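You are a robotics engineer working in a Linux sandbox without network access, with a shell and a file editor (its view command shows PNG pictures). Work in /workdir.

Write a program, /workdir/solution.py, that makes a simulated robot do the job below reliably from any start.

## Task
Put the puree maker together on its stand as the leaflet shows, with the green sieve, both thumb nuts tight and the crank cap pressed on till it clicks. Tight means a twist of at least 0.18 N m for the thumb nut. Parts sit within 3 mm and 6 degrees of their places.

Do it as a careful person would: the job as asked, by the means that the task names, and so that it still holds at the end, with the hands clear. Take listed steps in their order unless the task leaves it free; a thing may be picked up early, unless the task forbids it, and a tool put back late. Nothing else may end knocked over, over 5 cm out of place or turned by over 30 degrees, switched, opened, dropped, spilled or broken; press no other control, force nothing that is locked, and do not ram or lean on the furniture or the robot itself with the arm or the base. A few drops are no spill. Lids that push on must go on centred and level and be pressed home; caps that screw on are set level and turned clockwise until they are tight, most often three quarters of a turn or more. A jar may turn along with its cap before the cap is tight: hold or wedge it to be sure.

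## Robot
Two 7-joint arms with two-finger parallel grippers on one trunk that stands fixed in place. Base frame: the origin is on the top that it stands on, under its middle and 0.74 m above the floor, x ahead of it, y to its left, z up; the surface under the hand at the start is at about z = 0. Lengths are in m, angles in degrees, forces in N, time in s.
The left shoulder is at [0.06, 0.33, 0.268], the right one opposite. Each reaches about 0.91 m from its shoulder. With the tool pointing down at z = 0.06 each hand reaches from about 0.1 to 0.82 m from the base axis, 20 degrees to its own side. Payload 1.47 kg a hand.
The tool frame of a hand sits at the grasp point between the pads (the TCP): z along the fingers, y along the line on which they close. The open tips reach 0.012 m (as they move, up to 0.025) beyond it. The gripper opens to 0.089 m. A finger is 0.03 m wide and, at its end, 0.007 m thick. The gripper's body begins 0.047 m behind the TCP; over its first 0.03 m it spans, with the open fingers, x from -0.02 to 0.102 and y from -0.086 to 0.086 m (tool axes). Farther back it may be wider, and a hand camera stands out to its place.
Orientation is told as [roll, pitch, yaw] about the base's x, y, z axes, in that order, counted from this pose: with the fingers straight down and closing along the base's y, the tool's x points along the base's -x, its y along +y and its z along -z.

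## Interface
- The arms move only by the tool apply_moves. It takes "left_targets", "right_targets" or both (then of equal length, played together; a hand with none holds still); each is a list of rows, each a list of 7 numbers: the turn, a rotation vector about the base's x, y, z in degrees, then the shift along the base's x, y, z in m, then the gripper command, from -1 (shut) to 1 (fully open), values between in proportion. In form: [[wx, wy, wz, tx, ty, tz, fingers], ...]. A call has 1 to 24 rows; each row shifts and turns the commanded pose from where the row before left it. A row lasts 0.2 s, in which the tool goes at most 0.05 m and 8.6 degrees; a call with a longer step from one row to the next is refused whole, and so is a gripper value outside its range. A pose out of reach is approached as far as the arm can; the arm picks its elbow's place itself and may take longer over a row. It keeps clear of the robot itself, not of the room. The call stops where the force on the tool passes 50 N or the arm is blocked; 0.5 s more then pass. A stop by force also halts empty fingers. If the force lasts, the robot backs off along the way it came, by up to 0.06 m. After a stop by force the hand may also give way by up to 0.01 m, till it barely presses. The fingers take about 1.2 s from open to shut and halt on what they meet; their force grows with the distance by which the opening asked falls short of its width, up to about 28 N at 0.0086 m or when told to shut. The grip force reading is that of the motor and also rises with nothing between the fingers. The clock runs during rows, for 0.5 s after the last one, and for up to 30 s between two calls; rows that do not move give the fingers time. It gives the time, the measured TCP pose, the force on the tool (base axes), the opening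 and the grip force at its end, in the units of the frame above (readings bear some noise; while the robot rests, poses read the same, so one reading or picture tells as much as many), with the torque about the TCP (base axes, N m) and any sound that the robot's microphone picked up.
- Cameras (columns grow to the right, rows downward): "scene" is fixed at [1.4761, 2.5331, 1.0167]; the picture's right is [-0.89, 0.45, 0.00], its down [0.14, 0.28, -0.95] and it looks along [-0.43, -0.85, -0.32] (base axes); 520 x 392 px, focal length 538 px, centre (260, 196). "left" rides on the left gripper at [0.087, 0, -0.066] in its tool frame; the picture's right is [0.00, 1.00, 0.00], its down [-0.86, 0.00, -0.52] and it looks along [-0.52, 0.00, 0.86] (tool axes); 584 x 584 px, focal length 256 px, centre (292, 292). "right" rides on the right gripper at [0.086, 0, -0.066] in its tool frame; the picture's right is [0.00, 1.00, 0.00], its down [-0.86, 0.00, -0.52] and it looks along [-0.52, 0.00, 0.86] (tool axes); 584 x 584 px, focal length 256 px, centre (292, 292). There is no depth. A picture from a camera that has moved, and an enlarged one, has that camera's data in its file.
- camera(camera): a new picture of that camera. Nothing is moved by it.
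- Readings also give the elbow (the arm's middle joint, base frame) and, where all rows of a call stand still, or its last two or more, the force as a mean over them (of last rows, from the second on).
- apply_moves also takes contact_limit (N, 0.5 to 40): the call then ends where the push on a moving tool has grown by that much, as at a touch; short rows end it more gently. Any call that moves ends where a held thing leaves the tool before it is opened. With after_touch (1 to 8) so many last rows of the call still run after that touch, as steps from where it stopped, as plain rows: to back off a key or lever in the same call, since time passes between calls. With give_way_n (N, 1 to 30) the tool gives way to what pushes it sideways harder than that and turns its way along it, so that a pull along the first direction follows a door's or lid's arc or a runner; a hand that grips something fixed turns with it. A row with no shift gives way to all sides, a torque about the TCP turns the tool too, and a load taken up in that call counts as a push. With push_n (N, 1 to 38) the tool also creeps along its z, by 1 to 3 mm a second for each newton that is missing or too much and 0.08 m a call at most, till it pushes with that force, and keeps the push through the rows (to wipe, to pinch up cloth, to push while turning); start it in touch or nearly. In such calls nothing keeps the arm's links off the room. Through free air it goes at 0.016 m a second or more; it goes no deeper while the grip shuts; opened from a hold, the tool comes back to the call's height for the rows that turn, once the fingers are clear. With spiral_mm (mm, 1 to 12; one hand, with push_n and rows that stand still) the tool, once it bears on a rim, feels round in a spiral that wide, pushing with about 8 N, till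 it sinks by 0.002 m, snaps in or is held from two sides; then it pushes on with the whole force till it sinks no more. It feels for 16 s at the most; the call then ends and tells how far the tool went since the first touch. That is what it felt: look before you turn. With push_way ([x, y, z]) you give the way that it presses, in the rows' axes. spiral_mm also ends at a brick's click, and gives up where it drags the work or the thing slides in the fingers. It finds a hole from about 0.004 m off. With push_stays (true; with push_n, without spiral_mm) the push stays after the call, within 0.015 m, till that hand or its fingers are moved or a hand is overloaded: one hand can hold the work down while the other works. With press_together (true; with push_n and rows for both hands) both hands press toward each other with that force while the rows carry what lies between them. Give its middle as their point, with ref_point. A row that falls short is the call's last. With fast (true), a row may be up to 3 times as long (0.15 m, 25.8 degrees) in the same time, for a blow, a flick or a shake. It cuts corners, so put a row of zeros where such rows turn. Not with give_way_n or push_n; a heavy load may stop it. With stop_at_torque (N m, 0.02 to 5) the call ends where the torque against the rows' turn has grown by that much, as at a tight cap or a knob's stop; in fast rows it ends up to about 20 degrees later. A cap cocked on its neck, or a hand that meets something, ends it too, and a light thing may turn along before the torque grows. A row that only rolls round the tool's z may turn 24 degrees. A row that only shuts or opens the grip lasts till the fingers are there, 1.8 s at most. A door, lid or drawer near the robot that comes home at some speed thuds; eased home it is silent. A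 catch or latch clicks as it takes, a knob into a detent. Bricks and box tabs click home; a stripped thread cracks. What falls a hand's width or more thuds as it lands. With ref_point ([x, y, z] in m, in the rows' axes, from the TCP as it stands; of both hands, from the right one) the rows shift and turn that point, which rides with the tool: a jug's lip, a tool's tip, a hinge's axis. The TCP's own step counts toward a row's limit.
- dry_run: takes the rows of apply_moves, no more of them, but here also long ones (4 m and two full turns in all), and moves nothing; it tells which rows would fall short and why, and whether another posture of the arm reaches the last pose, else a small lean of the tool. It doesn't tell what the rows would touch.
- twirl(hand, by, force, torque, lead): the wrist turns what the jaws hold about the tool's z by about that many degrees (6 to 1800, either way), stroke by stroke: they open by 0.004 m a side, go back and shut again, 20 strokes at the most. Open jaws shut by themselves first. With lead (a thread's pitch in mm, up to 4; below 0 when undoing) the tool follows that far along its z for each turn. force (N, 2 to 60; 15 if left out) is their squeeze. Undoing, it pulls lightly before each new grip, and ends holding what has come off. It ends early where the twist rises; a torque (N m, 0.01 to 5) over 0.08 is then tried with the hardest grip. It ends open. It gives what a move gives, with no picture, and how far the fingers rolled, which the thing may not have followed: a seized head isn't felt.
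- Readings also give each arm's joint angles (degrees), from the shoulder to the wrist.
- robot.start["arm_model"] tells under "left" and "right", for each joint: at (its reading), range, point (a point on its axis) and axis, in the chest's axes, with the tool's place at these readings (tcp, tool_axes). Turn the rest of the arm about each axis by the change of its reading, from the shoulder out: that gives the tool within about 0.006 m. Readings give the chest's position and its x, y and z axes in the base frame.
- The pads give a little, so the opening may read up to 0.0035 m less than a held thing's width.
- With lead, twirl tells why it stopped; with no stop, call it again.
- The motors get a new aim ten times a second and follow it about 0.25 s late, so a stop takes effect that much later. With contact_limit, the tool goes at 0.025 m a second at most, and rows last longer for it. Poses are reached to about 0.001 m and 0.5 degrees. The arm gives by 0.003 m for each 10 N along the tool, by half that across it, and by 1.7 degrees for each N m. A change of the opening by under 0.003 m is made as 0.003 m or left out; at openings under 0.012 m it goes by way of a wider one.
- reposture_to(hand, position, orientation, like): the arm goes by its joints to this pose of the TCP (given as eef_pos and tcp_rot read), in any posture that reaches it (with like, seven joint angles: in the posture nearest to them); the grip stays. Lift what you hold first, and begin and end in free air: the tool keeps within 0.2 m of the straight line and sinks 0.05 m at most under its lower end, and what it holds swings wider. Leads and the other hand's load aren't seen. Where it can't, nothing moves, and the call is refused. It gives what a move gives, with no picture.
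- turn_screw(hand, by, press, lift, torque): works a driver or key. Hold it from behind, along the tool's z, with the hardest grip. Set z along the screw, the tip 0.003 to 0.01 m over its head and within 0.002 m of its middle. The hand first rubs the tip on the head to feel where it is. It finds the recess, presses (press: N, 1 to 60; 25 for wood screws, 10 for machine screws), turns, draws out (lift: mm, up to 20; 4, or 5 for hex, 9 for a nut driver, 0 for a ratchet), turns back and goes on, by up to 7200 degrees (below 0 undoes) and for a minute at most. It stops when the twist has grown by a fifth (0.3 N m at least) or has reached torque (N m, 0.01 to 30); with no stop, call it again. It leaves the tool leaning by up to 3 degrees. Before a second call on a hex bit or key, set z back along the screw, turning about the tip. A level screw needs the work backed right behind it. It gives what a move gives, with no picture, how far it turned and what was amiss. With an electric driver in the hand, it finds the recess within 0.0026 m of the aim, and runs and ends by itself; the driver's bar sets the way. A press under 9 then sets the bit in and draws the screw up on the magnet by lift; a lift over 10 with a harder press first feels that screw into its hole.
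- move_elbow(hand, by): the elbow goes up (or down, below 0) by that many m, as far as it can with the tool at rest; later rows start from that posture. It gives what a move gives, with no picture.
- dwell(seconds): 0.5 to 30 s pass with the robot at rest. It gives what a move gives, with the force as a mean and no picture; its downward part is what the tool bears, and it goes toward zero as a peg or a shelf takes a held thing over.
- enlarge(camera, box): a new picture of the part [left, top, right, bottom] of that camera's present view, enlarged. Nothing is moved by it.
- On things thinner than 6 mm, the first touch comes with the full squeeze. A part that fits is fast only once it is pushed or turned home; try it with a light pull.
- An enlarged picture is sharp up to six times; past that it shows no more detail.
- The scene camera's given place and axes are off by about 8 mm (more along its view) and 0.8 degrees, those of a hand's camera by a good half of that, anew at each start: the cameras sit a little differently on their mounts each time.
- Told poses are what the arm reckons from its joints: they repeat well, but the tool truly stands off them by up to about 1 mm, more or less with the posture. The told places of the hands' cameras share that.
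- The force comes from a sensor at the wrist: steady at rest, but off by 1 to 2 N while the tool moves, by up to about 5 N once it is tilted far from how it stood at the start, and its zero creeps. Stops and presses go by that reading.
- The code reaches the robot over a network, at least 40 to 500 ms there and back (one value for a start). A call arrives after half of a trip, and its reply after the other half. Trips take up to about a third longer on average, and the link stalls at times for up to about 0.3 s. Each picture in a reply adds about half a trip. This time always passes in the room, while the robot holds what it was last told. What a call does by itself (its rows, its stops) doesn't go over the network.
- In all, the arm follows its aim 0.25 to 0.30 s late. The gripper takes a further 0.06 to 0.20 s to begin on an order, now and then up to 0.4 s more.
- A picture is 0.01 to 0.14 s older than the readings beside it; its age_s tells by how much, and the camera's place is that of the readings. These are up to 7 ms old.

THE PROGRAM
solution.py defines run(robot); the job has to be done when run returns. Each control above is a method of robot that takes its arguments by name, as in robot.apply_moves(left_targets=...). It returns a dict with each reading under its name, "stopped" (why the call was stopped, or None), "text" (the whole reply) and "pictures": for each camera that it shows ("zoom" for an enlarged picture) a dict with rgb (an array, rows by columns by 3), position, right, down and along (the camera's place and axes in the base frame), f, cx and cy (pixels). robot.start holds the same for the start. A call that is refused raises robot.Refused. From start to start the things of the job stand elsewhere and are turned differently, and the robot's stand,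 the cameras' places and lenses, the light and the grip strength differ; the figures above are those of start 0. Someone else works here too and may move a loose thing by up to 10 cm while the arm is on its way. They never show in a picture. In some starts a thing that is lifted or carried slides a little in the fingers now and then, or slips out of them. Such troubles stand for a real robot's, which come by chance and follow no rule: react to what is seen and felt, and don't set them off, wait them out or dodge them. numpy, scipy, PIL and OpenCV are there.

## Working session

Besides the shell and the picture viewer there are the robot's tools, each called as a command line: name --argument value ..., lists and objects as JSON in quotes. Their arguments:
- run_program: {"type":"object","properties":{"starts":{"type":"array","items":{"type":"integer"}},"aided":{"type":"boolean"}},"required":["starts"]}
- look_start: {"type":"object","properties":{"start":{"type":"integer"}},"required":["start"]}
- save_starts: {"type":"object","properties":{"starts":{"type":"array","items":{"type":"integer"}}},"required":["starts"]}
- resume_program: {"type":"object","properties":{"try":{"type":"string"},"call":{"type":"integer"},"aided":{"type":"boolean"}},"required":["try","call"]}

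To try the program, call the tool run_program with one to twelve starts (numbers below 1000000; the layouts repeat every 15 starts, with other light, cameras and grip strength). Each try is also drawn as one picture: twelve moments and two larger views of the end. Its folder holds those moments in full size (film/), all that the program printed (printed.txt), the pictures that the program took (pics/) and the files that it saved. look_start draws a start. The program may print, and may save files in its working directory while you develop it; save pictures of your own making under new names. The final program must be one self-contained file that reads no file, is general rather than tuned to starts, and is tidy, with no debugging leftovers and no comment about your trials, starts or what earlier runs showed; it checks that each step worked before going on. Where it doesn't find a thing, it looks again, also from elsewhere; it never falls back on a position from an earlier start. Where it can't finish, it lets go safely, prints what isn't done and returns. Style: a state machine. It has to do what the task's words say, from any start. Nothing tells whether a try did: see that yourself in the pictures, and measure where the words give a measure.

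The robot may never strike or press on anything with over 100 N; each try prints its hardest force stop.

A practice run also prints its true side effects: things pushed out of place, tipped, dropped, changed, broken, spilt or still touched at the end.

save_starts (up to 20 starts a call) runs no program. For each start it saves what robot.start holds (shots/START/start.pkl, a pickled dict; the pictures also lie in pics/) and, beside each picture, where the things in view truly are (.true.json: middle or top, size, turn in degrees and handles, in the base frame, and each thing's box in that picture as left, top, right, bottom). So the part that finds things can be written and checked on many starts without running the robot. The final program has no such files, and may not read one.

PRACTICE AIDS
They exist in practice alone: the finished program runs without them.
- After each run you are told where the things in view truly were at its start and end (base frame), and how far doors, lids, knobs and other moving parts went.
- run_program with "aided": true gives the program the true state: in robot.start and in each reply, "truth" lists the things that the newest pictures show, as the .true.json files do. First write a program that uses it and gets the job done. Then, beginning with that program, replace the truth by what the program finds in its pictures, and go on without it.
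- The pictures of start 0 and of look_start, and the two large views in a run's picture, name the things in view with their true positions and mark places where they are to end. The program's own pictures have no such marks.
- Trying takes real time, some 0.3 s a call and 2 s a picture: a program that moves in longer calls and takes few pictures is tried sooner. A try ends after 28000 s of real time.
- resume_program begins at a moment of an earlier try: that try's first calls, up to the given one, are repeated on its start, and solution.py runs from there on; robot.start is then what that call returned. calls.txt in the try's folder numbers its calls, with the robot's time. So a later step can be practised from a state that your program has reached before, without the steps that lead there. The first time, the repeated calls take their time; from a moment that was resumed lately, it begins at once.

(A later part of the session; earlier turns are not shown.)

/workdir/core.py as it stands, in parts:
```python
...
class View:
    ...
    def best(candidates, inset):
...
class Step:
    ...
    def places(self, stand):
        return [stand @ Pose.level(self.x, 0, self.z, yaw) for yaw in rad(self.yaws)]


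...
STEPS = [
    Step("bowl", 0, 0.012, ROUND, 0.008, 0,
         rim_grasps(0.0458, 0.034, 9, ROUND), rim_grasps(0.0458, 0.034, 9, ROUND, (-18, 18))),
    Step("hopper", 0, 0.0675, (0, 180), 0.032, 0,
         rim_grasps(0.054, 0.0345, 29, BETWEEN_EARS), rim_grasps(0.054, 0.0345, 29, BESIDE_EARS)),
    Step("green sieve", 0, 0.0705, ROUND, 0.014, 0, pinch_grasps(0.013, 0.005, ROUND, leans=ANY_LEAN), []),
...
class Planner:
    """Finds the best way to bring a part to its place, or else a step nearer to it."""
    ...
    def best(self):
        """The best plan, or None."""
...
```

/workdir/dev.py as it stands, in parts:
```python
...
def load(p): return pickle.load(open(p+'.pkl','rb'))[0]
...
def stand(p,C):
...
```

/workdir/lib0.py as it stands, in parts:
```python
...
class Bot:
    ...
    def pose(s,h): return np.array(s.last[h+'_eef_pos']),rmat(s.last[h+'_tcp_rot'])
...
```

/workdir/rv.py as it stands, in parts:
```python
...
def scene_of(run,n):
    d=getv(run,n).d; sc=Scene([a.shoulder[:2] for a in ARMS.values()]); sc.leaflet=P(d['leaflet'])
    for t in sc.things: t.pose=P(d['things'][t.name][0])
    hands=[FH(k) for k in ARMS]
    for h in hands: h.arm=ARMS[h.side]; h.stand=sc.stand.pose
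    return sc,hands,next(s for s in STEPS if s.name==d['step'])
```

```bash
cd /workdir && cat build.py t_dev.py t_slip.py o24.py o7.py off.py ed.py sm.py o14.py
```

```text
import sys,glob,re
src=''.join(open(f).read() for f in sorted(glob.glob('/workdir/src/*.py')))
clean=re.sub(r'(?m)^ *note\(.*\n','',src)
open('/workdir/core.py','w').write(clean)
for f in sys.argv[1:]: src+='\n\n'+open(f).read()
open('/workdir/solution.py','w').write(src if sys.argv[1:] else clean)
import pickle as _pk, os as _os
_LOG=open('log.txt','w'); _N=[0]; _JOB=[None]; _T=[0]
def _fmt(a):
    if isinstance(a,np.ndarray): return '['+' '.join(_fmt(x) for x in a.ravel().tolist())+']'
    if isinstance(a,(float,np.floating)): return f'{a:.4f}' if 0<abs(a)<0.1 and abs(a*1e4-round(a*1e4))<1e-6 else f'{a:.1f}' if abs(a)>1 else f'{a:.2f}'
    if isinstance(a,(list,tuple)): return '('+', '.join(_fmt(x) for x in a)+')'
    return str(a)
def note(*a):
    a=['touched' if isinstance(x,str) and 'as much as was asked' in x else x for x in a]
    print(f'{_T[0]:.0f}s c{_C[0]} v{_N[0]}',*[_fmt(x) for x in a],file=_LOG,flush=True)
_C=[0]
class _Proxy:
    def __init__(s,r): s._r=r; s.start=r.start; s.Refused=r.Refused; s.truth=None
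    def __getattr__(s,n):
        f=getattr(s._r,n)
        def g(**k):
            _C[0]+=1
            try: r=f(**k)
            except s.Refused as e: note('REFUSED',n,str(e)[:200]); raise
            if 't' in r: _T[0]=r['t']
            if 'truth' in r: s.truth=r['truth']
            if r.get('pictures'): s.pic=next(iter(r['pictures'].values()))
            extra={k:v for k,v in r.items() if not k.startswith(('left_','right_','chest','stopped')) and 'joints allow' not in k and 'stops so far' not in k and 'hardest press' not in k and 'times; it' not in k and k not in('t','text','stopped','pictures','truth','taken')}
            if n not in('dry_run',) and (extra or (r.get('stopped') and 'as much as was asked' not in r['stopped'])): note('   *',n,(r.get('stopped') or '')[:140],str(extra)[:260])
            if n=='dry_run' and 'short' in r['text']: note('   * dry',r['text'][:160])
            return r
        return g
_look=Hand.look
def _look2(self,points=None,margin=0.008):
    v=_look(self,points,margin); _N[0]+=1; j=_JOB[0]
    _os.makedirs('v',exist_ok=True); pic=dict(self.robot.pic); cv2.imwrite(f'v/{_N[0]:03d}.png',pic.pop('rgb')[...,::-1])
    P=lambda p:None if p is None else (p.p,p.R)
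    import sys; fn=[sys._getframe(i).f_code.co_name for i in(1,2)]
    _pk.dump(dict(pic=pic,side=self.side,tool=P(self.pose),width=self.width,limbs=v.limbs,mount=P(self.mount),gain=self.gain,stand=P(self.stand),truth=self.robot.truth,fn=fn,
        step=j.todo[0].name if j.todo else None,held=P(j.held),things={t.name:(P(t.pose),0) for t in j.scene.things},leaflet=P(j.scene.leaflet),goal=P(j.plan.goal) if j.plan else None),open(f'v/{_N[0]:03d}.pkl','wb'))
    return v
Hand.look=_look2
def run(robot):
    _JOB[0]=Job(_Proxy(robot))
    _JOB[0].run(); note('end')
_carry=Job.carry; _done=set(); _rng=[None]
DROP=('paddle','first thumb nut','second thumb nut','crank','crank cap')
def _carry2(j):
    h=j.hand
    if j.step.name in DROP and j.step.name not in _done:
        _done.add(j.step.name); rng=_rng[0]=_rng[0] or np.random.default_rng(int(abs(h.pose.p[0])*1e6))
        up=h.pose.shifted(rng.uniform(.03,.07)*UP); h.move(up)
        for a in rng.permutation([-75,-60,-45,35,50]):
            g=up@Pose(R=turn(1,rad(a)))
            if clearance(g,.05,j.scene.obstacles(but=j.thing))>.02 and h.can_follow(g): h.move(g); break
        h.set_opening(.06); h.call('dwell',seconds=2); note('DROPPED',j.step.name,a); h.move(up)
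        return j.lost
    return _carry(j)
Job.carry=_carry2
_ex=Job.examine
NM={'green sieve':'fine sieve','first thumb nut':'thumb nut','second thumb nut':'thumb nut','bowl':'puree bowl','hopper':'puree hopper','paddle':'puree paddle','crank':'puree crank'}
def _ex2(j):
    r=_ex(j); T=[t for t in j.robot.truth or [] if t['name']==NM.get(j.step.name,j.step.name)]
    note('  TRUTH',[(t['centre'],t['tilt'],t['yaw']) for t in T]); return r
Job.examine=_ex2
from rv import *
np.set_printoptions(precision=0)
sc,hands,st=scene_of(sys.argv[1],int(sys.argv[2]))
if sys.argv[3:]: st=next(s for s in STEPS if s.name==sys.argv[3])
pl=Planner(st,sc,hands); th=pl.thing; print(st.name,th.pose.p*1e3,sc.stand.pose.p*1e3)
for h in hands:
    for c,q,g in sorted(pl.picks(h,st.grasps+st.spare),key=lambda x:x[0])[:5]:
        t=th.pose@g.tool; hov=backed(t,HOVER); stg=aloft(h,hov); s,sc_=posture_for(h,stg,q)
        print(h.side[0],f'{c:.1f} lean{g.cost*10:.0f} post{posture_for(h,t)[1]:.1f} clr{clearance(t,g.opening,pl.points)*1e3:.0f} hid{hidden(th,hov(h.lens.p),pl.points):.1f} stage{sc_:.1f} way{min(clearance(hov.toward(stg,k),g.opening,pl.points) for k in np.linspace(0,1,8))*1e3:.0f}',deg(q),s is not None and deg(s))
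p=pl.best(); print(p and (round(p.cost,1),p.hand.side,p.aside))
from off import *
import sys
np.set_printoptions(precision=0)
def layout(s):
    sc=pickle.load(open('tmp/layouts.pkl','rb'))[s]; S=Scene([a.shoulder[:2] for a in ARMS.values()]); S.leaflet=Pose(*sc['leaflet'])
    for t in S.things: t.pose=Pose(*sc[t.name]) if sc[t.name] else None
    return S
import os; V=os.environ.get('V')
if __name__=='__main__':
  for s in map(int,sys.argv[1:]):
    sc=layout(s); hands=[FH(k) for k in ARMS]
    for h in hands: h.arm=ARMS[h.side]; h.stand=sc.stand.pose
    print('--',s,[t.name for t in sc.things if t.pose is None])
    t=time.time(); early=early_steps(sc,hands); print('early',[e.name for e in early],round(time.time()-t))
    for st in early+STEPS:
      for rep in range(3):
        th=sc[st.name]; t=time.time(); p=Planner(st,sc,hands).best()
        if p is None: print(st.name,'NO PLAN'); break
        pts=sc.obstacles(th); g=p.grasp
        c1,c2=clearance(th.pose@g.tool,g.opening,pts),clearance(p.goal@g.tool,g.opening,pts)
        if p.cost>4 or min(c1,c2)<.006 or (rep and p.aside): print(f'{st.name[:12]:13s}{p.hand.side[0]} {p.cost:5.1f} clr {c1*1e3:3.0f} {c2*1e3:3.0f} lean {g.cost*10:.0f}',deg(p.pick),deg(p.place),f'{time.time()-t:.1f}s','ASIDE' if p.aside else '')
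        t=time.time(); ent=.004 if p.aside else st.entry; path=next(carry_paths(p,(th.pose@g.tool).shifted(LIFT*UP),(p.goal@g.tool).shifted((ent+.012)*UP),g.tool.inverse(),th.shape,pts))
        if V: print('   ',st.name[:8],' '.join(f'{(x@g.tool.inverse()).p[2]*100:.0f}' for x in path),f'{time.time()-t:.1f}s')
        th.pose=p.goal
        if not p.aside or not st.yaws: break
# offline helpers on top of core
import pickle,json,glob,time
from core import *
from dev import hcat,vcat,save
np.set_printoptions(precision=4,suppress=True,linewidth=170)
_st=pickle.load(open('shots/0/start.pkl','rb')); ARMS={k:Arm(_st['arm_model'][k],_st['chest position']) for k in('left','right')}
class FH:
    def __init__(s,side): s.side=side; s.mount=Pose(); s.gain=np.ones(3,np.float32); s.q=None; s.shunned=[]; s.lens=Pose((.087,0,-.066)); s.arm=ARMS[side]
def mkview(pic,rd,h):
    h.pose=Pose(rd[h.side+'_eef_pos'],Rotation.from_euler('xyz',rd[h.side+'_tcp_rot'],degrees=True).as_matrix()@TOOL_DOWN); h.width=rd[h.side+'_width']
    h.q=rad(rd[h.side+'_joint angles'])
    limbs=np.concatenate([ARMS[k].limbs(rad(rd[k+'_joint angles'])*ARMS[k].sign) for k in ARMS]); v=View(pic,h,limbs); v.rgb=pic['rgb']; return v
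def truth(s):
    T={}
    for f in glob.glob(f'shots/{s%15}/pics/000_*.true.json'):
        for t in json.load(open(f))['things']: T[(t['name'],tuple(t['centre']))]=t
    return list(T.values())
def draw(view,shape,pose,reach=0.0007,im=None):
    im=view.rgb.copy() if im is None else im
    m=view.open_part(); loc=view.camera.inverse()@pose
    for c in cv2.findContours((m<.5).astype(np.uint8),cv2.RETR_LIST,cv2.CHAIN_APPROX_SIMPLE)[0]: cv2.polylines(im,[c],True,(0,255,255),1)
    pts,at,n,ok=view.edges(shape,loc,reach,m); px=view.pixels(loc(pts)); r=abs(((px-at)*n).sum(1))
    for p,a,o,e in zip(px,at,ok,r):
        cv2.circle(im,tuple(np.round(p*4).astype(int)),6,(0,0,255) if o and e<1.5+.0001*view.f/loc.p[2] else (255,0,255),-1,cv2.LINE_AA,2)
    return im
import re
def sub(f,a,b):
    f='src/'+f+'.py'; s=open(f).read(); assert s.count(a)==1,(f,s.count(a),a); open(f,'w').write(s.replace(a,b))
def body(name,new,f='h_job'):
    f='src/'+f+'.py'; s=open(f).read()
    m=re.search(r'(?ms)^    def %s\(self.*?(?=^\n(    def|    @|    #|\n(def|class|#|@) ?)|\Z)'%name,s); open(f,'w').write(s[:m.start()]+new.lstrip('\n')+s[m.end():])
def func(f,name,new):
    f='src/'+f+'.py'; s=open(f).read()
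    m=re.search(r'(?ms)^def %s\(.*?(?=^\n\n\S|\Z)'%name,s); open(f,'w').write(s[:m.start()]+new.lstrip('\n')+s[m.end():])
# summary of runs: python3 sm.py 011 [starts]
import sys,glob,re,numpy as np
for f in sorted(glob.glob(f'runs/{sys.argv[1]}*/log.txt'),key=lambda f:int(re.search(r'start(\d+)',f)[1])):
    if sys.argv[2:] and re.search(r'start(\d+)',f)[1] not in sys.argv[2:]: continue
    out=[];step=''
    def add(tag,t):
        key=re.sub(r'[-\d.]+','',t)
        if out and out[-1][2]==key and out[-1][0].split('@')[0]==tag.split('@')[0]: out[-1][3]+=1
        else: out.append([tag,t,key,1])
    for l in open(f):
        m=re.match(r'(\d+)s c(\d+) v(\d+) +(.*)',l)
        if not m: continue
        t=m[4]; v=m[3]; w=t.split()
        if re.match(r'[A-Z ]+ (left|right) cost',t): step=re.match(r'[A-Z ]+',t)[0].strip().replace(' THUMB NUT','').replace('CRANK CAP','CAP').split()[-1][:6].lower(); 
        num=lambda: [float(x) for x in re.findall(r'-?\d+\.?\d*',t)]
        tag=f'{step}@{v}'
        if 'MOVED' in t and 'MOVED' in t[10:]: add(tag,t[t.index('MOVED'):].replace('MOVED ','mv ').replace(' thumb nut','').strip(')'))
        elif w[0]=='hover' and (num()[-1]<.55 or max(map(abs,num()[:2]))>4): add(tag,t)
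        elif w[0]=='down' and (num()[-1]<.45 or max(map(abs,num()[:2]))>2.5): add(tag,t)
        elif w[0]=='held' and (num()[1]<.4 or max(map(abs,num()[2:5]))>3 or max(map(abs,num()[5:7]))>3 and 'nut' not in step and step not in('first','second')): add(tag,'held '+' '.join(f'{x:g}' for x in num()[1:8]))
        elif w[0]=='check' and (num()[-1]<.4 or max(map(abs,num()[:3]))>2.6): add(tag,'check '+' '.join(f'{x:g}' for x in num()[:3]+num()[-1:]))
        elif w[0]=='SPIRAL': add(tag,'sp' if abs(num()[2])<2 else f'sp {num()[2]:.0f}mm')
        elif w[0]=='carried' and (w[1]!='True' or w[2]=='None'): add(tag,t[:18])
        elif w[0] in('blocked','shun','missed','LOST','put','search','REFUSED','reposture','NB') or w[0]=='missing' and not t.startswith('missing ()'): add(tag,t[:70])
        elif w[0]=='*' and w[1]=='dry': pass
        elif w[0]=='*' and not any(k in t for k in('it sank and','rose to the torque',"twirl  {'fingers","'snap'",'stops so far')): add(tag,t[2:110])
        elif w[0]=='cal' and num()[-1]<.75: add(tag,t)
    s='; '.join(f"{a} {b}"+(f' x{n}' if n>1 else '') for a,b,_,n in out)
    print('==',f.split('/')[1].replace('_start','_'),'OK' if 'is assembled' in open(f.replace('log.txt','printed.txt')).read() else 'FAIL',s[:1300])
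from rv import *
import re
# moves of things by truth
for r in sorted(glob.glob(f'runs/{sys.argv[1]}_*')):
    out=[];last={}
    for f in sorted(glob.glob(r+'/v/*.pkl')):
        d=pickle.load(open(f,'rb')); n=int(f[-7:-4])
        for t in d['truth'] or []:
            k=t['name']; c=np.array(t['centre'])
            if k=='thumb nut': continue
            if k in last and norm(c-last[k][0])>.006 and (k in('leaflet','coarse sieve') or 'puree' not in k and k not in('fine sieve','bridge bar','crank cap') or c[2]-t['size'][2]/2<.003 and last[k][0][2]-t['size'][2]/2<.003): out.append(f"{k.split()[-1]} v{last[k][1]}-{n} {((c-last[k][0])*1e3).round()[:2]} {t['yaw']-last[k][2]:.0f}")
            last[k]=(c,n,t['yaw'])
    print(r[5:],'; '.join(out))
print(list(last))
```

```bash
cd /workdir && cat rv.py lg.sh && ./lg.sh 016_0 'missing|cost|shun|REFUSED' | head -40; python3 o24.py 016_0 15 paddle; python3 o24.py 016_0 33
```

```text
from off import *
import sys
SH={t.name:t.shape for t in Scene([(0,0)]).things}
def P(x): return None if x is None else Pose(*x)
def rundir(r): return 'runs/'+r.replace('_','_start') if '_' in r else sorted(glob.glob(f'runs/{r}*'))[-1]
def getv(run,n):
    d=pickle.load(open(f'{rundir(run)}/v/{n:03d}.pkl','rb')); h=FH(d['side']); h.mount=P(d['mount']); h.gain=d['gain']; h.pose=P(d['tool']); h.width=d['width']; h.stand=P(d['stand'])
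    pic=dict(d['pic']); pic['rgb']=cv2.imread(f'{rundir(run)}/v/{n:03d}.png')[...,::-1].copy(); v=View(pic,h,d['limbs']); v.rgb=pic['rgb']; v.d=d; return v
def label(im,t): im=np.ascontiguousarray(im); cv2.putText(im,t,(4,18),0,.6,(255,0,255),2); return im
def sheet_(ims,cols=4,size=470,out='tmp/a.png'):
    ims=[cv2.resize(i,(size,size),interpolation=cv2.INTER_AREA) for i in ims]; save(out,vcat([hcat(ims[i:i+cols]) for i in range(0,len(ims),cols)]))
if __name__=='__main__':
    ims=[]
    for n in map(int,sys.argv[2:]):
        v=getv(sys.argv[1],abs(n)); im=v.rgb; d=v.d
        if n>0 and d['step']:
            pose=v.tool@P(d['held']) if d['held'] is not None and d['fn'][0] in('measure_held',) and v.width<.03 else P(d['things'][d['step']][0])
            if d['fn'][1]=='release': pose=P(d['goal'])
            if pose: im=draw(v,SH[d['step']],pose)
        ims.append(label(im,f"{abs(n)} {d['fn'][0][:7]} {d['fn'][1]}"))
    sheet_(ims,min(4,len(ims)),470 if len(ims)>3 else 584)
def scene_of(run,n):
    d=getv(run,n).d; sc=Scene([a.shoulder[:2] for a in ARMS.values()]); sc.leaflet=P(d['leaflet'])
    for t in sc.things: t.pose=P(d['things'][t.name][0])
    hands=[FH(k) for k in ARMS]
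    for h in hands: h.arm=ARMS[h.side]; h.stand=sc.stand.pose
    return sc,hands,next(s for s in STEPS if s.name==d['step'])
#!/bin/bash
# lg.sh run [from-pattern]
f=runs/${1/_/_start}/log.txt
sed -n "/${2:-cal right}/,\$p" $f | sed 's/stopped in row [0-9]* (\w* hand)://; s/; the commanded pose is now the measured one//; s/(1 is at the shoulder)//; s/it sank and bears again, or is held from two sides/sank/; s/ tool went since the first touch//' | awk '/\* dry/{n++; if(n>2) next} !/\* dry/{n=0} {print}' | cut -c1-${3:-210}
paddle [208. 256.  -0.] [309. 194.   0.]
l 2.4 lean24 post0.0 clr30 hid0.0 stage0.0 way35 [-26. -20.  -4. 166.   1.  58.   5.] [-31. -30.  -0. 122.   2. 112.   5.]
l 2.4 lean24 post0.0 clr33 hid0.0 stage0.0 way38 [-31. -20.   7. 166.   1.  58.  -5.] [-27. -30.   3. 122.  -1. 112.  -5.]
l 2.4 lean24 post0.0 clr22 hid0.0 stage0.0 way37 [-36. -21.   0. 167.   8.  58.  10.] [-34. -31.  -3. 123.   4. 112.  15.]
l 2.8 lean24 post0.3 clr21 hid0.0 stage0.0 way50 [-15. -26.   6. 171. -13.  56. -25.] [-15. -37.   9. 127.  -8. 110. -35.]
l 2.8 lean24 post0.3 clr16 hid0.0 stage0.1 way47 [  -3.  -30.  -43.  169.  -11.   57. -145.] [  -8.  -39.  -25.  125.   -0.  110. -140.]
r 1.3 lean13 post0.0 clr26 hid0.0 stage2.3 way42 [63. 42. 12. 85.  4. 60. 60.] [ 65.  44.  10.  30.   5. 111.  65.]
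r 1.3 lean13 post0.0 clr24 hid0.0 stage2.3 way45 [  63.   42.   12.   85.    4.   60. -120.] [  65.   44.   10.   30.    5.  111. -115.]
r 1.3 lean13 post0.0 clr43 hid0.0 stageinf way55 [  68.   44.    6.   80.    6.   65. -135.] False
r 1.3 lean13 post0.0 clr41 hid0.0 stageinf way61 [68. 44.  6. 80.  6. 65. 45.] False
r 1.3 lean13 post0.0 clr27 hid0.0 stage0.0 way46 [ 61.  31.  14. 107.   3.  33. -45.] [ 69.  14.   2.  81.   9.  76. -45.]
(np.float64(1.5), 'right', False)
paddle [213. 254.   0.] [309. 194.   0.]
l 18.9 lean0 post10.6 clr4 hid0.0 stage2.8 way6 [  19. -102.  -76.  181.  -76.  101. -155.] [  49.  -76.  -24.  134.  -26.  118. -145.]
l 19.9 lean0 post9.8 clr3 hid0.0 stage2.6 way5 [  19. -102.  -76.  181.  -76.  101. -110.] [  43.  -74.  -23.  135.  -24.  115. -105.]
r 21.2 lean0 post9.8 clr4 hid0.0 stage0.3 way6 [  76.   37.   -1.   94.    1.   49. -100.] [  76.   30.   -2.   55.    1.   96. -100.]
r 23.3 lean0 post9.8 clr3 hid0.0 stage0.3 way5 [ 76.  37.  -1.  94.   1.  49. -55.] [ 76.  30.  -2.  55.   1.  96. -55.]
r 30.0 lean13 post15.5 clr7 hid0.0 stageinf way17 [ 77.  47.   1.  73.  -6.  72. -20.] False
r 32.2 lean13 post16.8 clr7 hid0.0 stageinf way17 [ 77.  47.   1.  73.  -6.  72. 160.] False
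r 40.1 lean24 post19.3 clr3 hid0.0 stage11.6 way3 [ 72.  30.   9. 109. -44.  35. -90.] [  40.   15.   55.   89.  -35.   76. -105.]
(np.float64(20.0), 'left', False)
```

```bash
cd /workdir && grep -E 'missing|cost|shun|REFUSED|MOVED' runs/016_start0/log.txt | cut -c1-200 | head -30
cat > tmp/x.py <<'E'
import sys; sys.path.insert(0,'.')
from rv import *
for n in (14,15,33):
    sc,hands,st=scene_of('016_0',n)
    print(n,[(t.name[:6],t.pose and (t.pose.p[:2]*1e3).round()) for t in sc.things])
sc,hands,st=scene_of('016_0',15)
def cost(step, scene):
    plan = Planner(step, scene, hands).best()
    return (round(plan.cost,1),plan.hand.side,plan.aside) if plan else 100
later=copy(sc); later.things=[copy(t) for t in sc.things]
for step in STEPS:
    print(step.name,cost(step,later),cost(replace(step,yaws=()),sc))
    later[step.name].pose = step.places(sc.stand.pose)[0]
E
python3 tmp/x.py
```

```text
67s c43 v14 missing () early ()
86s c48 v15 BOWL left cost 0.19  0 [-5 -6 10 155 7 40 -75] [-39 -4 4 150 6 43 -70] ()
132s c73 v21 HOPPER left cost 0.42  0 [-40 32 22 106 10 65 130] [-47 6 7 127 9 74 105] ()
166s c98 v27 GREEN SIEVE left cost 1.6  0 [21 10 7 143 -3 27 15] [-31 -25 2 164 1 41 15] ()
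194s c121 v33 PADDLE left cost 20.0  0 [19 -102 -76 181 -76 101 -155] [4 -35 -34 160 -24 53 -145] ()
194s c122 v33   shun pick
197s c125 v34 PADDLE left cost 20.9  0 [19 -102 -76 181 -76 101 -110] [-31 -30 2 161 1 49 -120] ()
197s c126 v34   shun pick
211s c131 v34 REFUSED reposture_to it found no way there; nothing moved
219s c136 v34 REFUSED reposture_to it found no way there; nothing moved
219s c136 v34   shun pick
219s c137 v34 REFUSED reposture_to it found no way there; nothing moved
228s c142 v34 REFUSED reposture_to it found no way there; nothing moved
228s c142 v34   shun pick
228s c143 v34 REFUSED reposture_to it found no way there; nothing moved
238s c148 v34 REFUSED reposture_to it found no way there; nothing moved
238s c148 v34   shun pick
238s c149 v34 REFUSED reposture_to it found no way there; nothing moved
249s c154 v34 REFUSED reposture_to it found no way there; nothing moved
249s c154 v34   shun pick
249s c155 v34 REFUSED reposture_to it found no way there; nothing moved
258s c160 v34 REFUSED reposture_to it found no way there; nothing moved
258s c160 v34   shun pick
258s c161 v34 REFUSED reposture_to it found no way there; nothing moved
268s c166 v34 REFUSED reposture_to it found no way there; nothing moved
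268s c166 v34   shun pick
284s c173 v35 PADDLE left cost 38.9  24 [-115 118 104 180 -87 140 -25] [-32 -20 20 152 -16 60 -50] ()
284s c174 v35   shun pick
294s c180 v36 PADDLE right cost 42.1  24 [75 28 3 114 -42 25 75] [30 22 30 113 17 38 -75] ()
338s c211 v43 PADDLE left cost 37.9  24 [63 -111 -74 181 -84 134 -25] [-32 -20 20 152 -16 60 -50] ()
14 [('stand', array([308., 196.])), ('crock', None), ('hopper', None), ('bowl', None), ('green ', None), ('red si', None), ('bridge', None), ('paddle', None), ('crank', None), ('first ', None), ('second', None), ('crank ', None)]
15 [('stand', array([309., 194.])), ('crock', array([ 251., -386.])), ('hopper', array([494., 293.])), ('bowl', array([315., 379.])), ('green ', array([414., 524.])), ('red si', array([657., 418.])), ('bridge', array([ 275., -134.])), ('paddle', array([208., 256.])), ('crank', array([77., 76.])), ('first ', array([299.,  60.])), ('second', array([174., 153.])), ('crank ', array([133., 116.]))]
33 [('stand', array([309., 194.])), ('crock', array([ 251., -386.])), ('hopper', array([309., 194.])), ('bowl', array([309., 194.])), ('green ', array([309., 194.])), ('red si', array([663., 424.])), ('bridge', array([ 275., -134.])), ('paddle', array([213., 254.])), ('crank', array([77., 76.])), ('first ', array([299.,  60.])), ('second', array([174., 153.])), ('crank ', array([133., 116.]))]
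bowl (np.float64(0.2), 'left', False) (np.float64(5.1), 'left', True)
hopper (np.float64(0.4), 'left', False) (np.float64(5.2), 'left', True)
green sieve (np.float64(1.6), 'left', False) (np.float64(5.1), 'left', True)
paddle (np.float64(7.8), 'right', False) (np.float64(6.5), 'right', True)
bridge bar (np.float64(0.5), 'left', False) (np.float64(5.1), 'right', True)
first thumb nut (np.float64(4.4), 'left', False) (np.float64(5.1), 'right', True)
second thumb nut (np.float64(5.5), 'right', False) (np.float64(6.5), 'right', True)
crank (np.float64(8.1), 'right', True) (np.float64(7.9), 'right', True)
crank cap (np.float64(1.1), 'right', False) (np.float64(6.0), 'right', True)
```

```bash
cd /workdir && ./lg.sh 016_9 'HOPPER' | head -24; ls runs/016_start9/v | tail -4
```

```text
256s c158 v38 HOPPER right cost 1.1  0 [21 58 26 67 8 55 0] [1 26 53 121 13 33 10] ()
259s c162 v39   hover [0.45 0.10] -0.29 0.89
264s c165 v40   down [0.09 0.54] -0.10 0.84
267s c168 v41   held 0.0040 0.93 [-0.58 -1.4 -0.61] [0.63 -1.6 -1.7] 4
271s c170 v41   carried True 0.03 [16 -18 -19 -6 16 17 -3]
271s c171 v42   held 0.0040 0.95 [-0.04 -0.08 0.09] [0.01 -0.17 -0.14] 4
274s c173 v42   touch [-0.33 1.4 24.5] [-0.40 0.70 -0.30]
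280s c174 v42    * apply_moves  sank {'the right': [0.0005, 0.0013, -0.0188]}
281s c175 v42   SPIRAL [1.1 3.1 1.8] [0.00 -0.30 3.3]
284s c178 v43   check [-1.6 0.82 -0.47] [-0.11 -0.05 -0.34] 0.16
287s c181 v44   check [-4.2 -2.8 -0.59] [-0.37 -0.83 -2.8] 0.59
291s c184 v45   check [-2.8 0.70 -0.47] [-0.13 0.00 -0.90] 0.28
293s c187 v46   search None
299s c189 v47   search None
304s c191 v48   search None
308s c193 v49   search None
313s c195 v50   search None
318s c197 v51   search None
323s c199 v52   search None
327s c201 v53   search None
332s c203 v54   search None
342s c207 v55   search None
346s c209 v56   search None
351s c211 v57   search [0.39 0.12 0.00]
076.pkl
076.png
077.pkl
077.png
```

```bash
cd /workdir && python3 rv.py 016_9 42 43 44 45 -46 -44 -43 -45; python3 - <<'E'
import pickle
for n in (42,43,46):
    d=pickle.load(open(f'/workdir/runs/016_start9/v/{n:03d}.pkl','rb'))
    print([(t['name'],t['centre'],t['yaw'],t['tilt']) for t in d['truth'] if 'hopper' in t['name'] or 'stand' in t['name'] or 'bowl' in t['name']], d['goal'][0])
E
```

```text
[('puree bowl', [0.308, 0.193, 0.038], -157.0, 0), ('puree hopper', [0.309, 0.192, 0.195], -136.0, 0)] [0.30813251 0.1939083  0.0675    ]
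[('puree bowl', [0.308, 0.193, 0.038], -157.0, 0), ('puree hopper', [0.309, 0.197, 0.108], -135.0, 9)] [0.30813251 0.1939083  0.0675    ]
[('puree bowl', [0.308, 0.193, 0.038], -157.0, 0), ('puree hopper', [0.309, 0.197, 0.108], -135.0, 9)] [0.30813251 0.1939083  0.0675    ]
```

View /workdir/tmp/a.png

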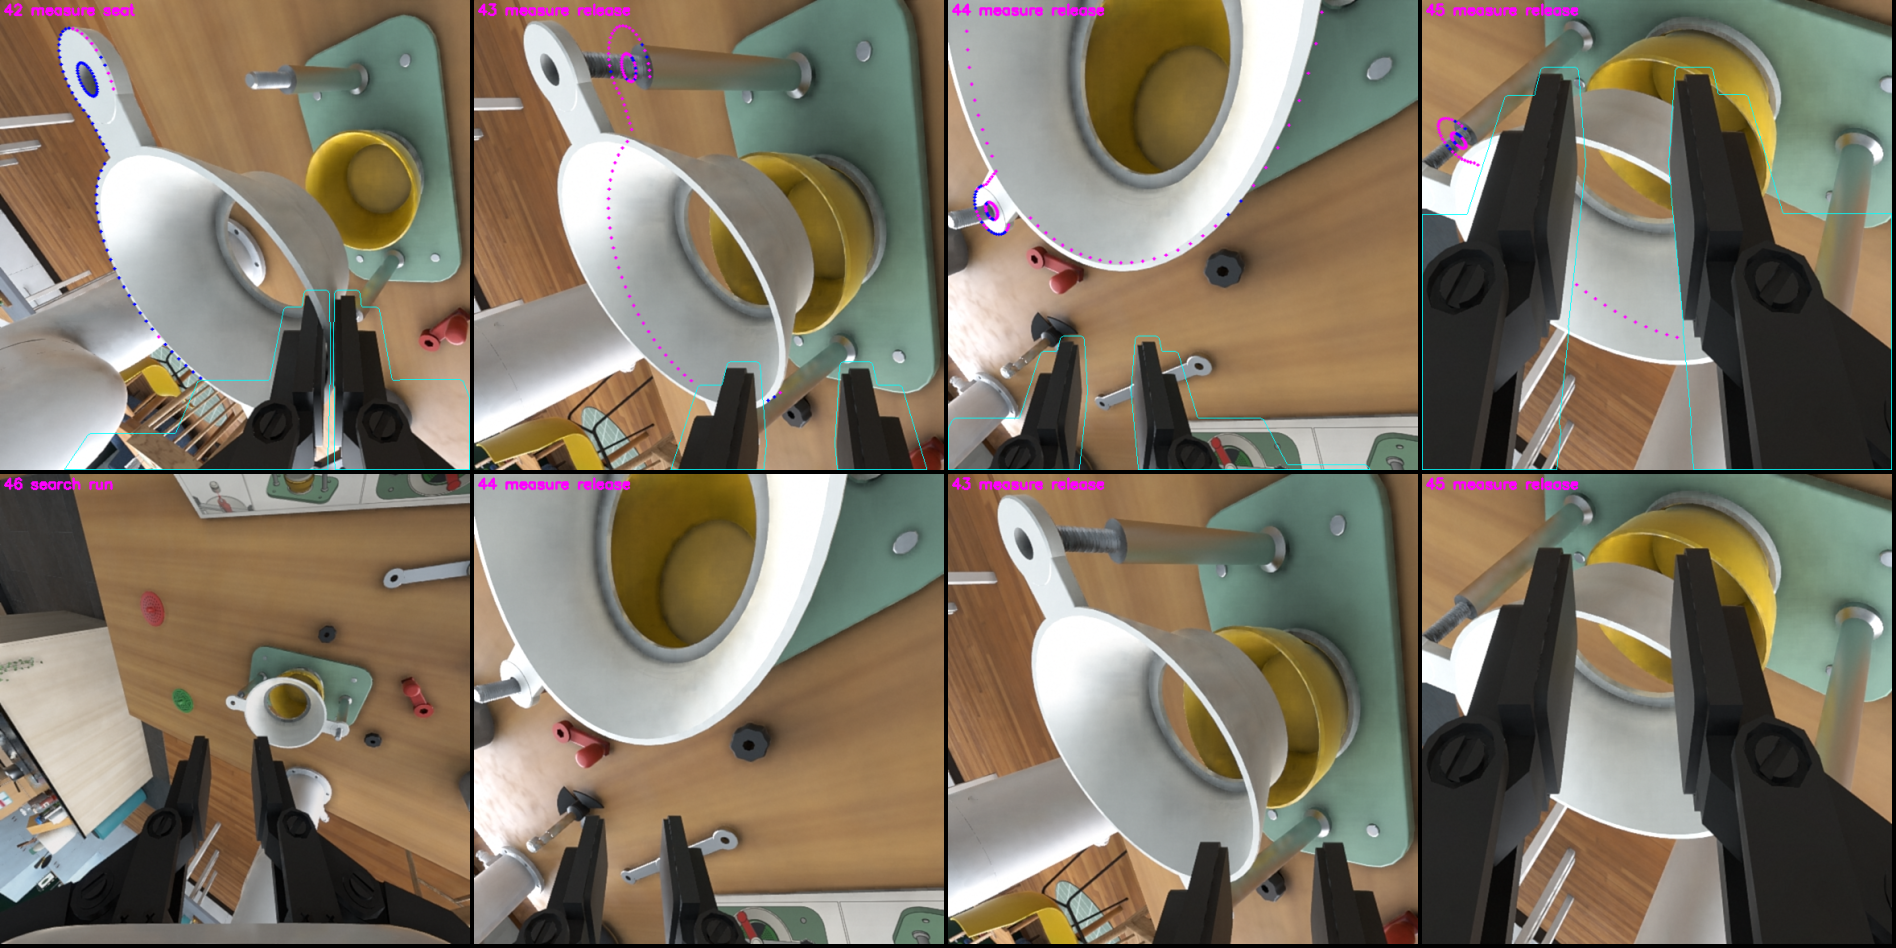

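```bash
cd /workdir && for f in runs/01[1-6]_*/log.txt; do awk -v f=$f '/ cost /{step=$4" "$5} /DROPPED/{d=NR} /LOST/ && NR>d+1{print f, step, "|", p2, "|", p1, "|", $0} {p2=p1; p1=substr($0,1,150)}' $f; done | cut -c6-420
```

```text
012_start21/log.txt FIRST THUMB | 339s c208 v54    * apply_moves stopped in row 10 (right hand): the held thing left the tool; the commanded pose is now the measured one {'heard': 'thu | 339s c208 v54   carried False 0.18 [13 3 4 -10 3 8 4] | 339s c208 v54   LOST [0.18 -0.0581 0.20] 0.00
012_start26/log.txt HOPPER left | 184s c114 v30    * apply_moves stopped in row 5 (left hand): the held thing left the tool; the commanded pose is now the measured one {} | 184s c114 v30   carried False 0.17 [95 -19 -44 8 -54 -22 -101] | 184s c114 v30   LOST [0.51 0.32 0.21] 0.00
012_start29/log.txt FIRST THUMB | 283s c213 v59    * apply_moves stopped in row 11 (left hand): the held thing left the tool; the commanded pose is now the measured one {'heard': 'thud | 283s c213 v59   carried False 0.18 [17 5 -5 -13 -2 8 4] | 283s c213 v59   LOST [0.42 0.31 0.21] 0.00
012_start29/log.txt FIRST THUMB | 341s c237 v65    * twirl the grip shut on nothing {'fingers rolled': 110.0, 'strokes': 2} | 341s c237 v65   twirl [1.6 -0.94 9.6] 14.9 0.0077 [0.30 -0.30 0.10] | 341s c237 v65   LOST [0.37 0.25 0.16] 0.0077
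013_start1/log.txt BRIDGE BAR | 238s c147 v35   down [-0.04 0.07] 0.00 0.79 | 242s c149 v35    * apply_moves stopped in row 2 (right hand): the held thing left the tool; the commanded pose is now the measured one {} | 242s c149 v35   LOST [0.45 -0.42 0.0567] 0.00
015_start2/log.txt SECOND THUMB | 953s c463 v102 DROPPED second thumb nut 35 | 955s c464 v102    * apply_moves  {'hardest press of base, trunk or arm so far': '44 N'} | 955s c464 v102   LOST [0.28 -0.17 0.13] 0.0601
015_start2/log.txt CRANK right | 1227s c531 v117 DROPPED crank 35 | 1229s c532 v117    * apply_moves  {'hardest press of base, trunk or arm so far': '44 N'} | 1229s c532 v117   LOST [0.14 0.16 0.11] 0.0596
016_start14/log.txt GREEN SIEVE | 171s c107 v30    * apply_moves stopped in row 14 (left hand): the held thing left the tool; the commanded pose is now the measured one {} | 171s c107 v30   carried False 0.03 [41 8 -8 -8 -4 -1 7] | 171s c107 v30   LOST [0.38 0.36 0.11] 0.00
```

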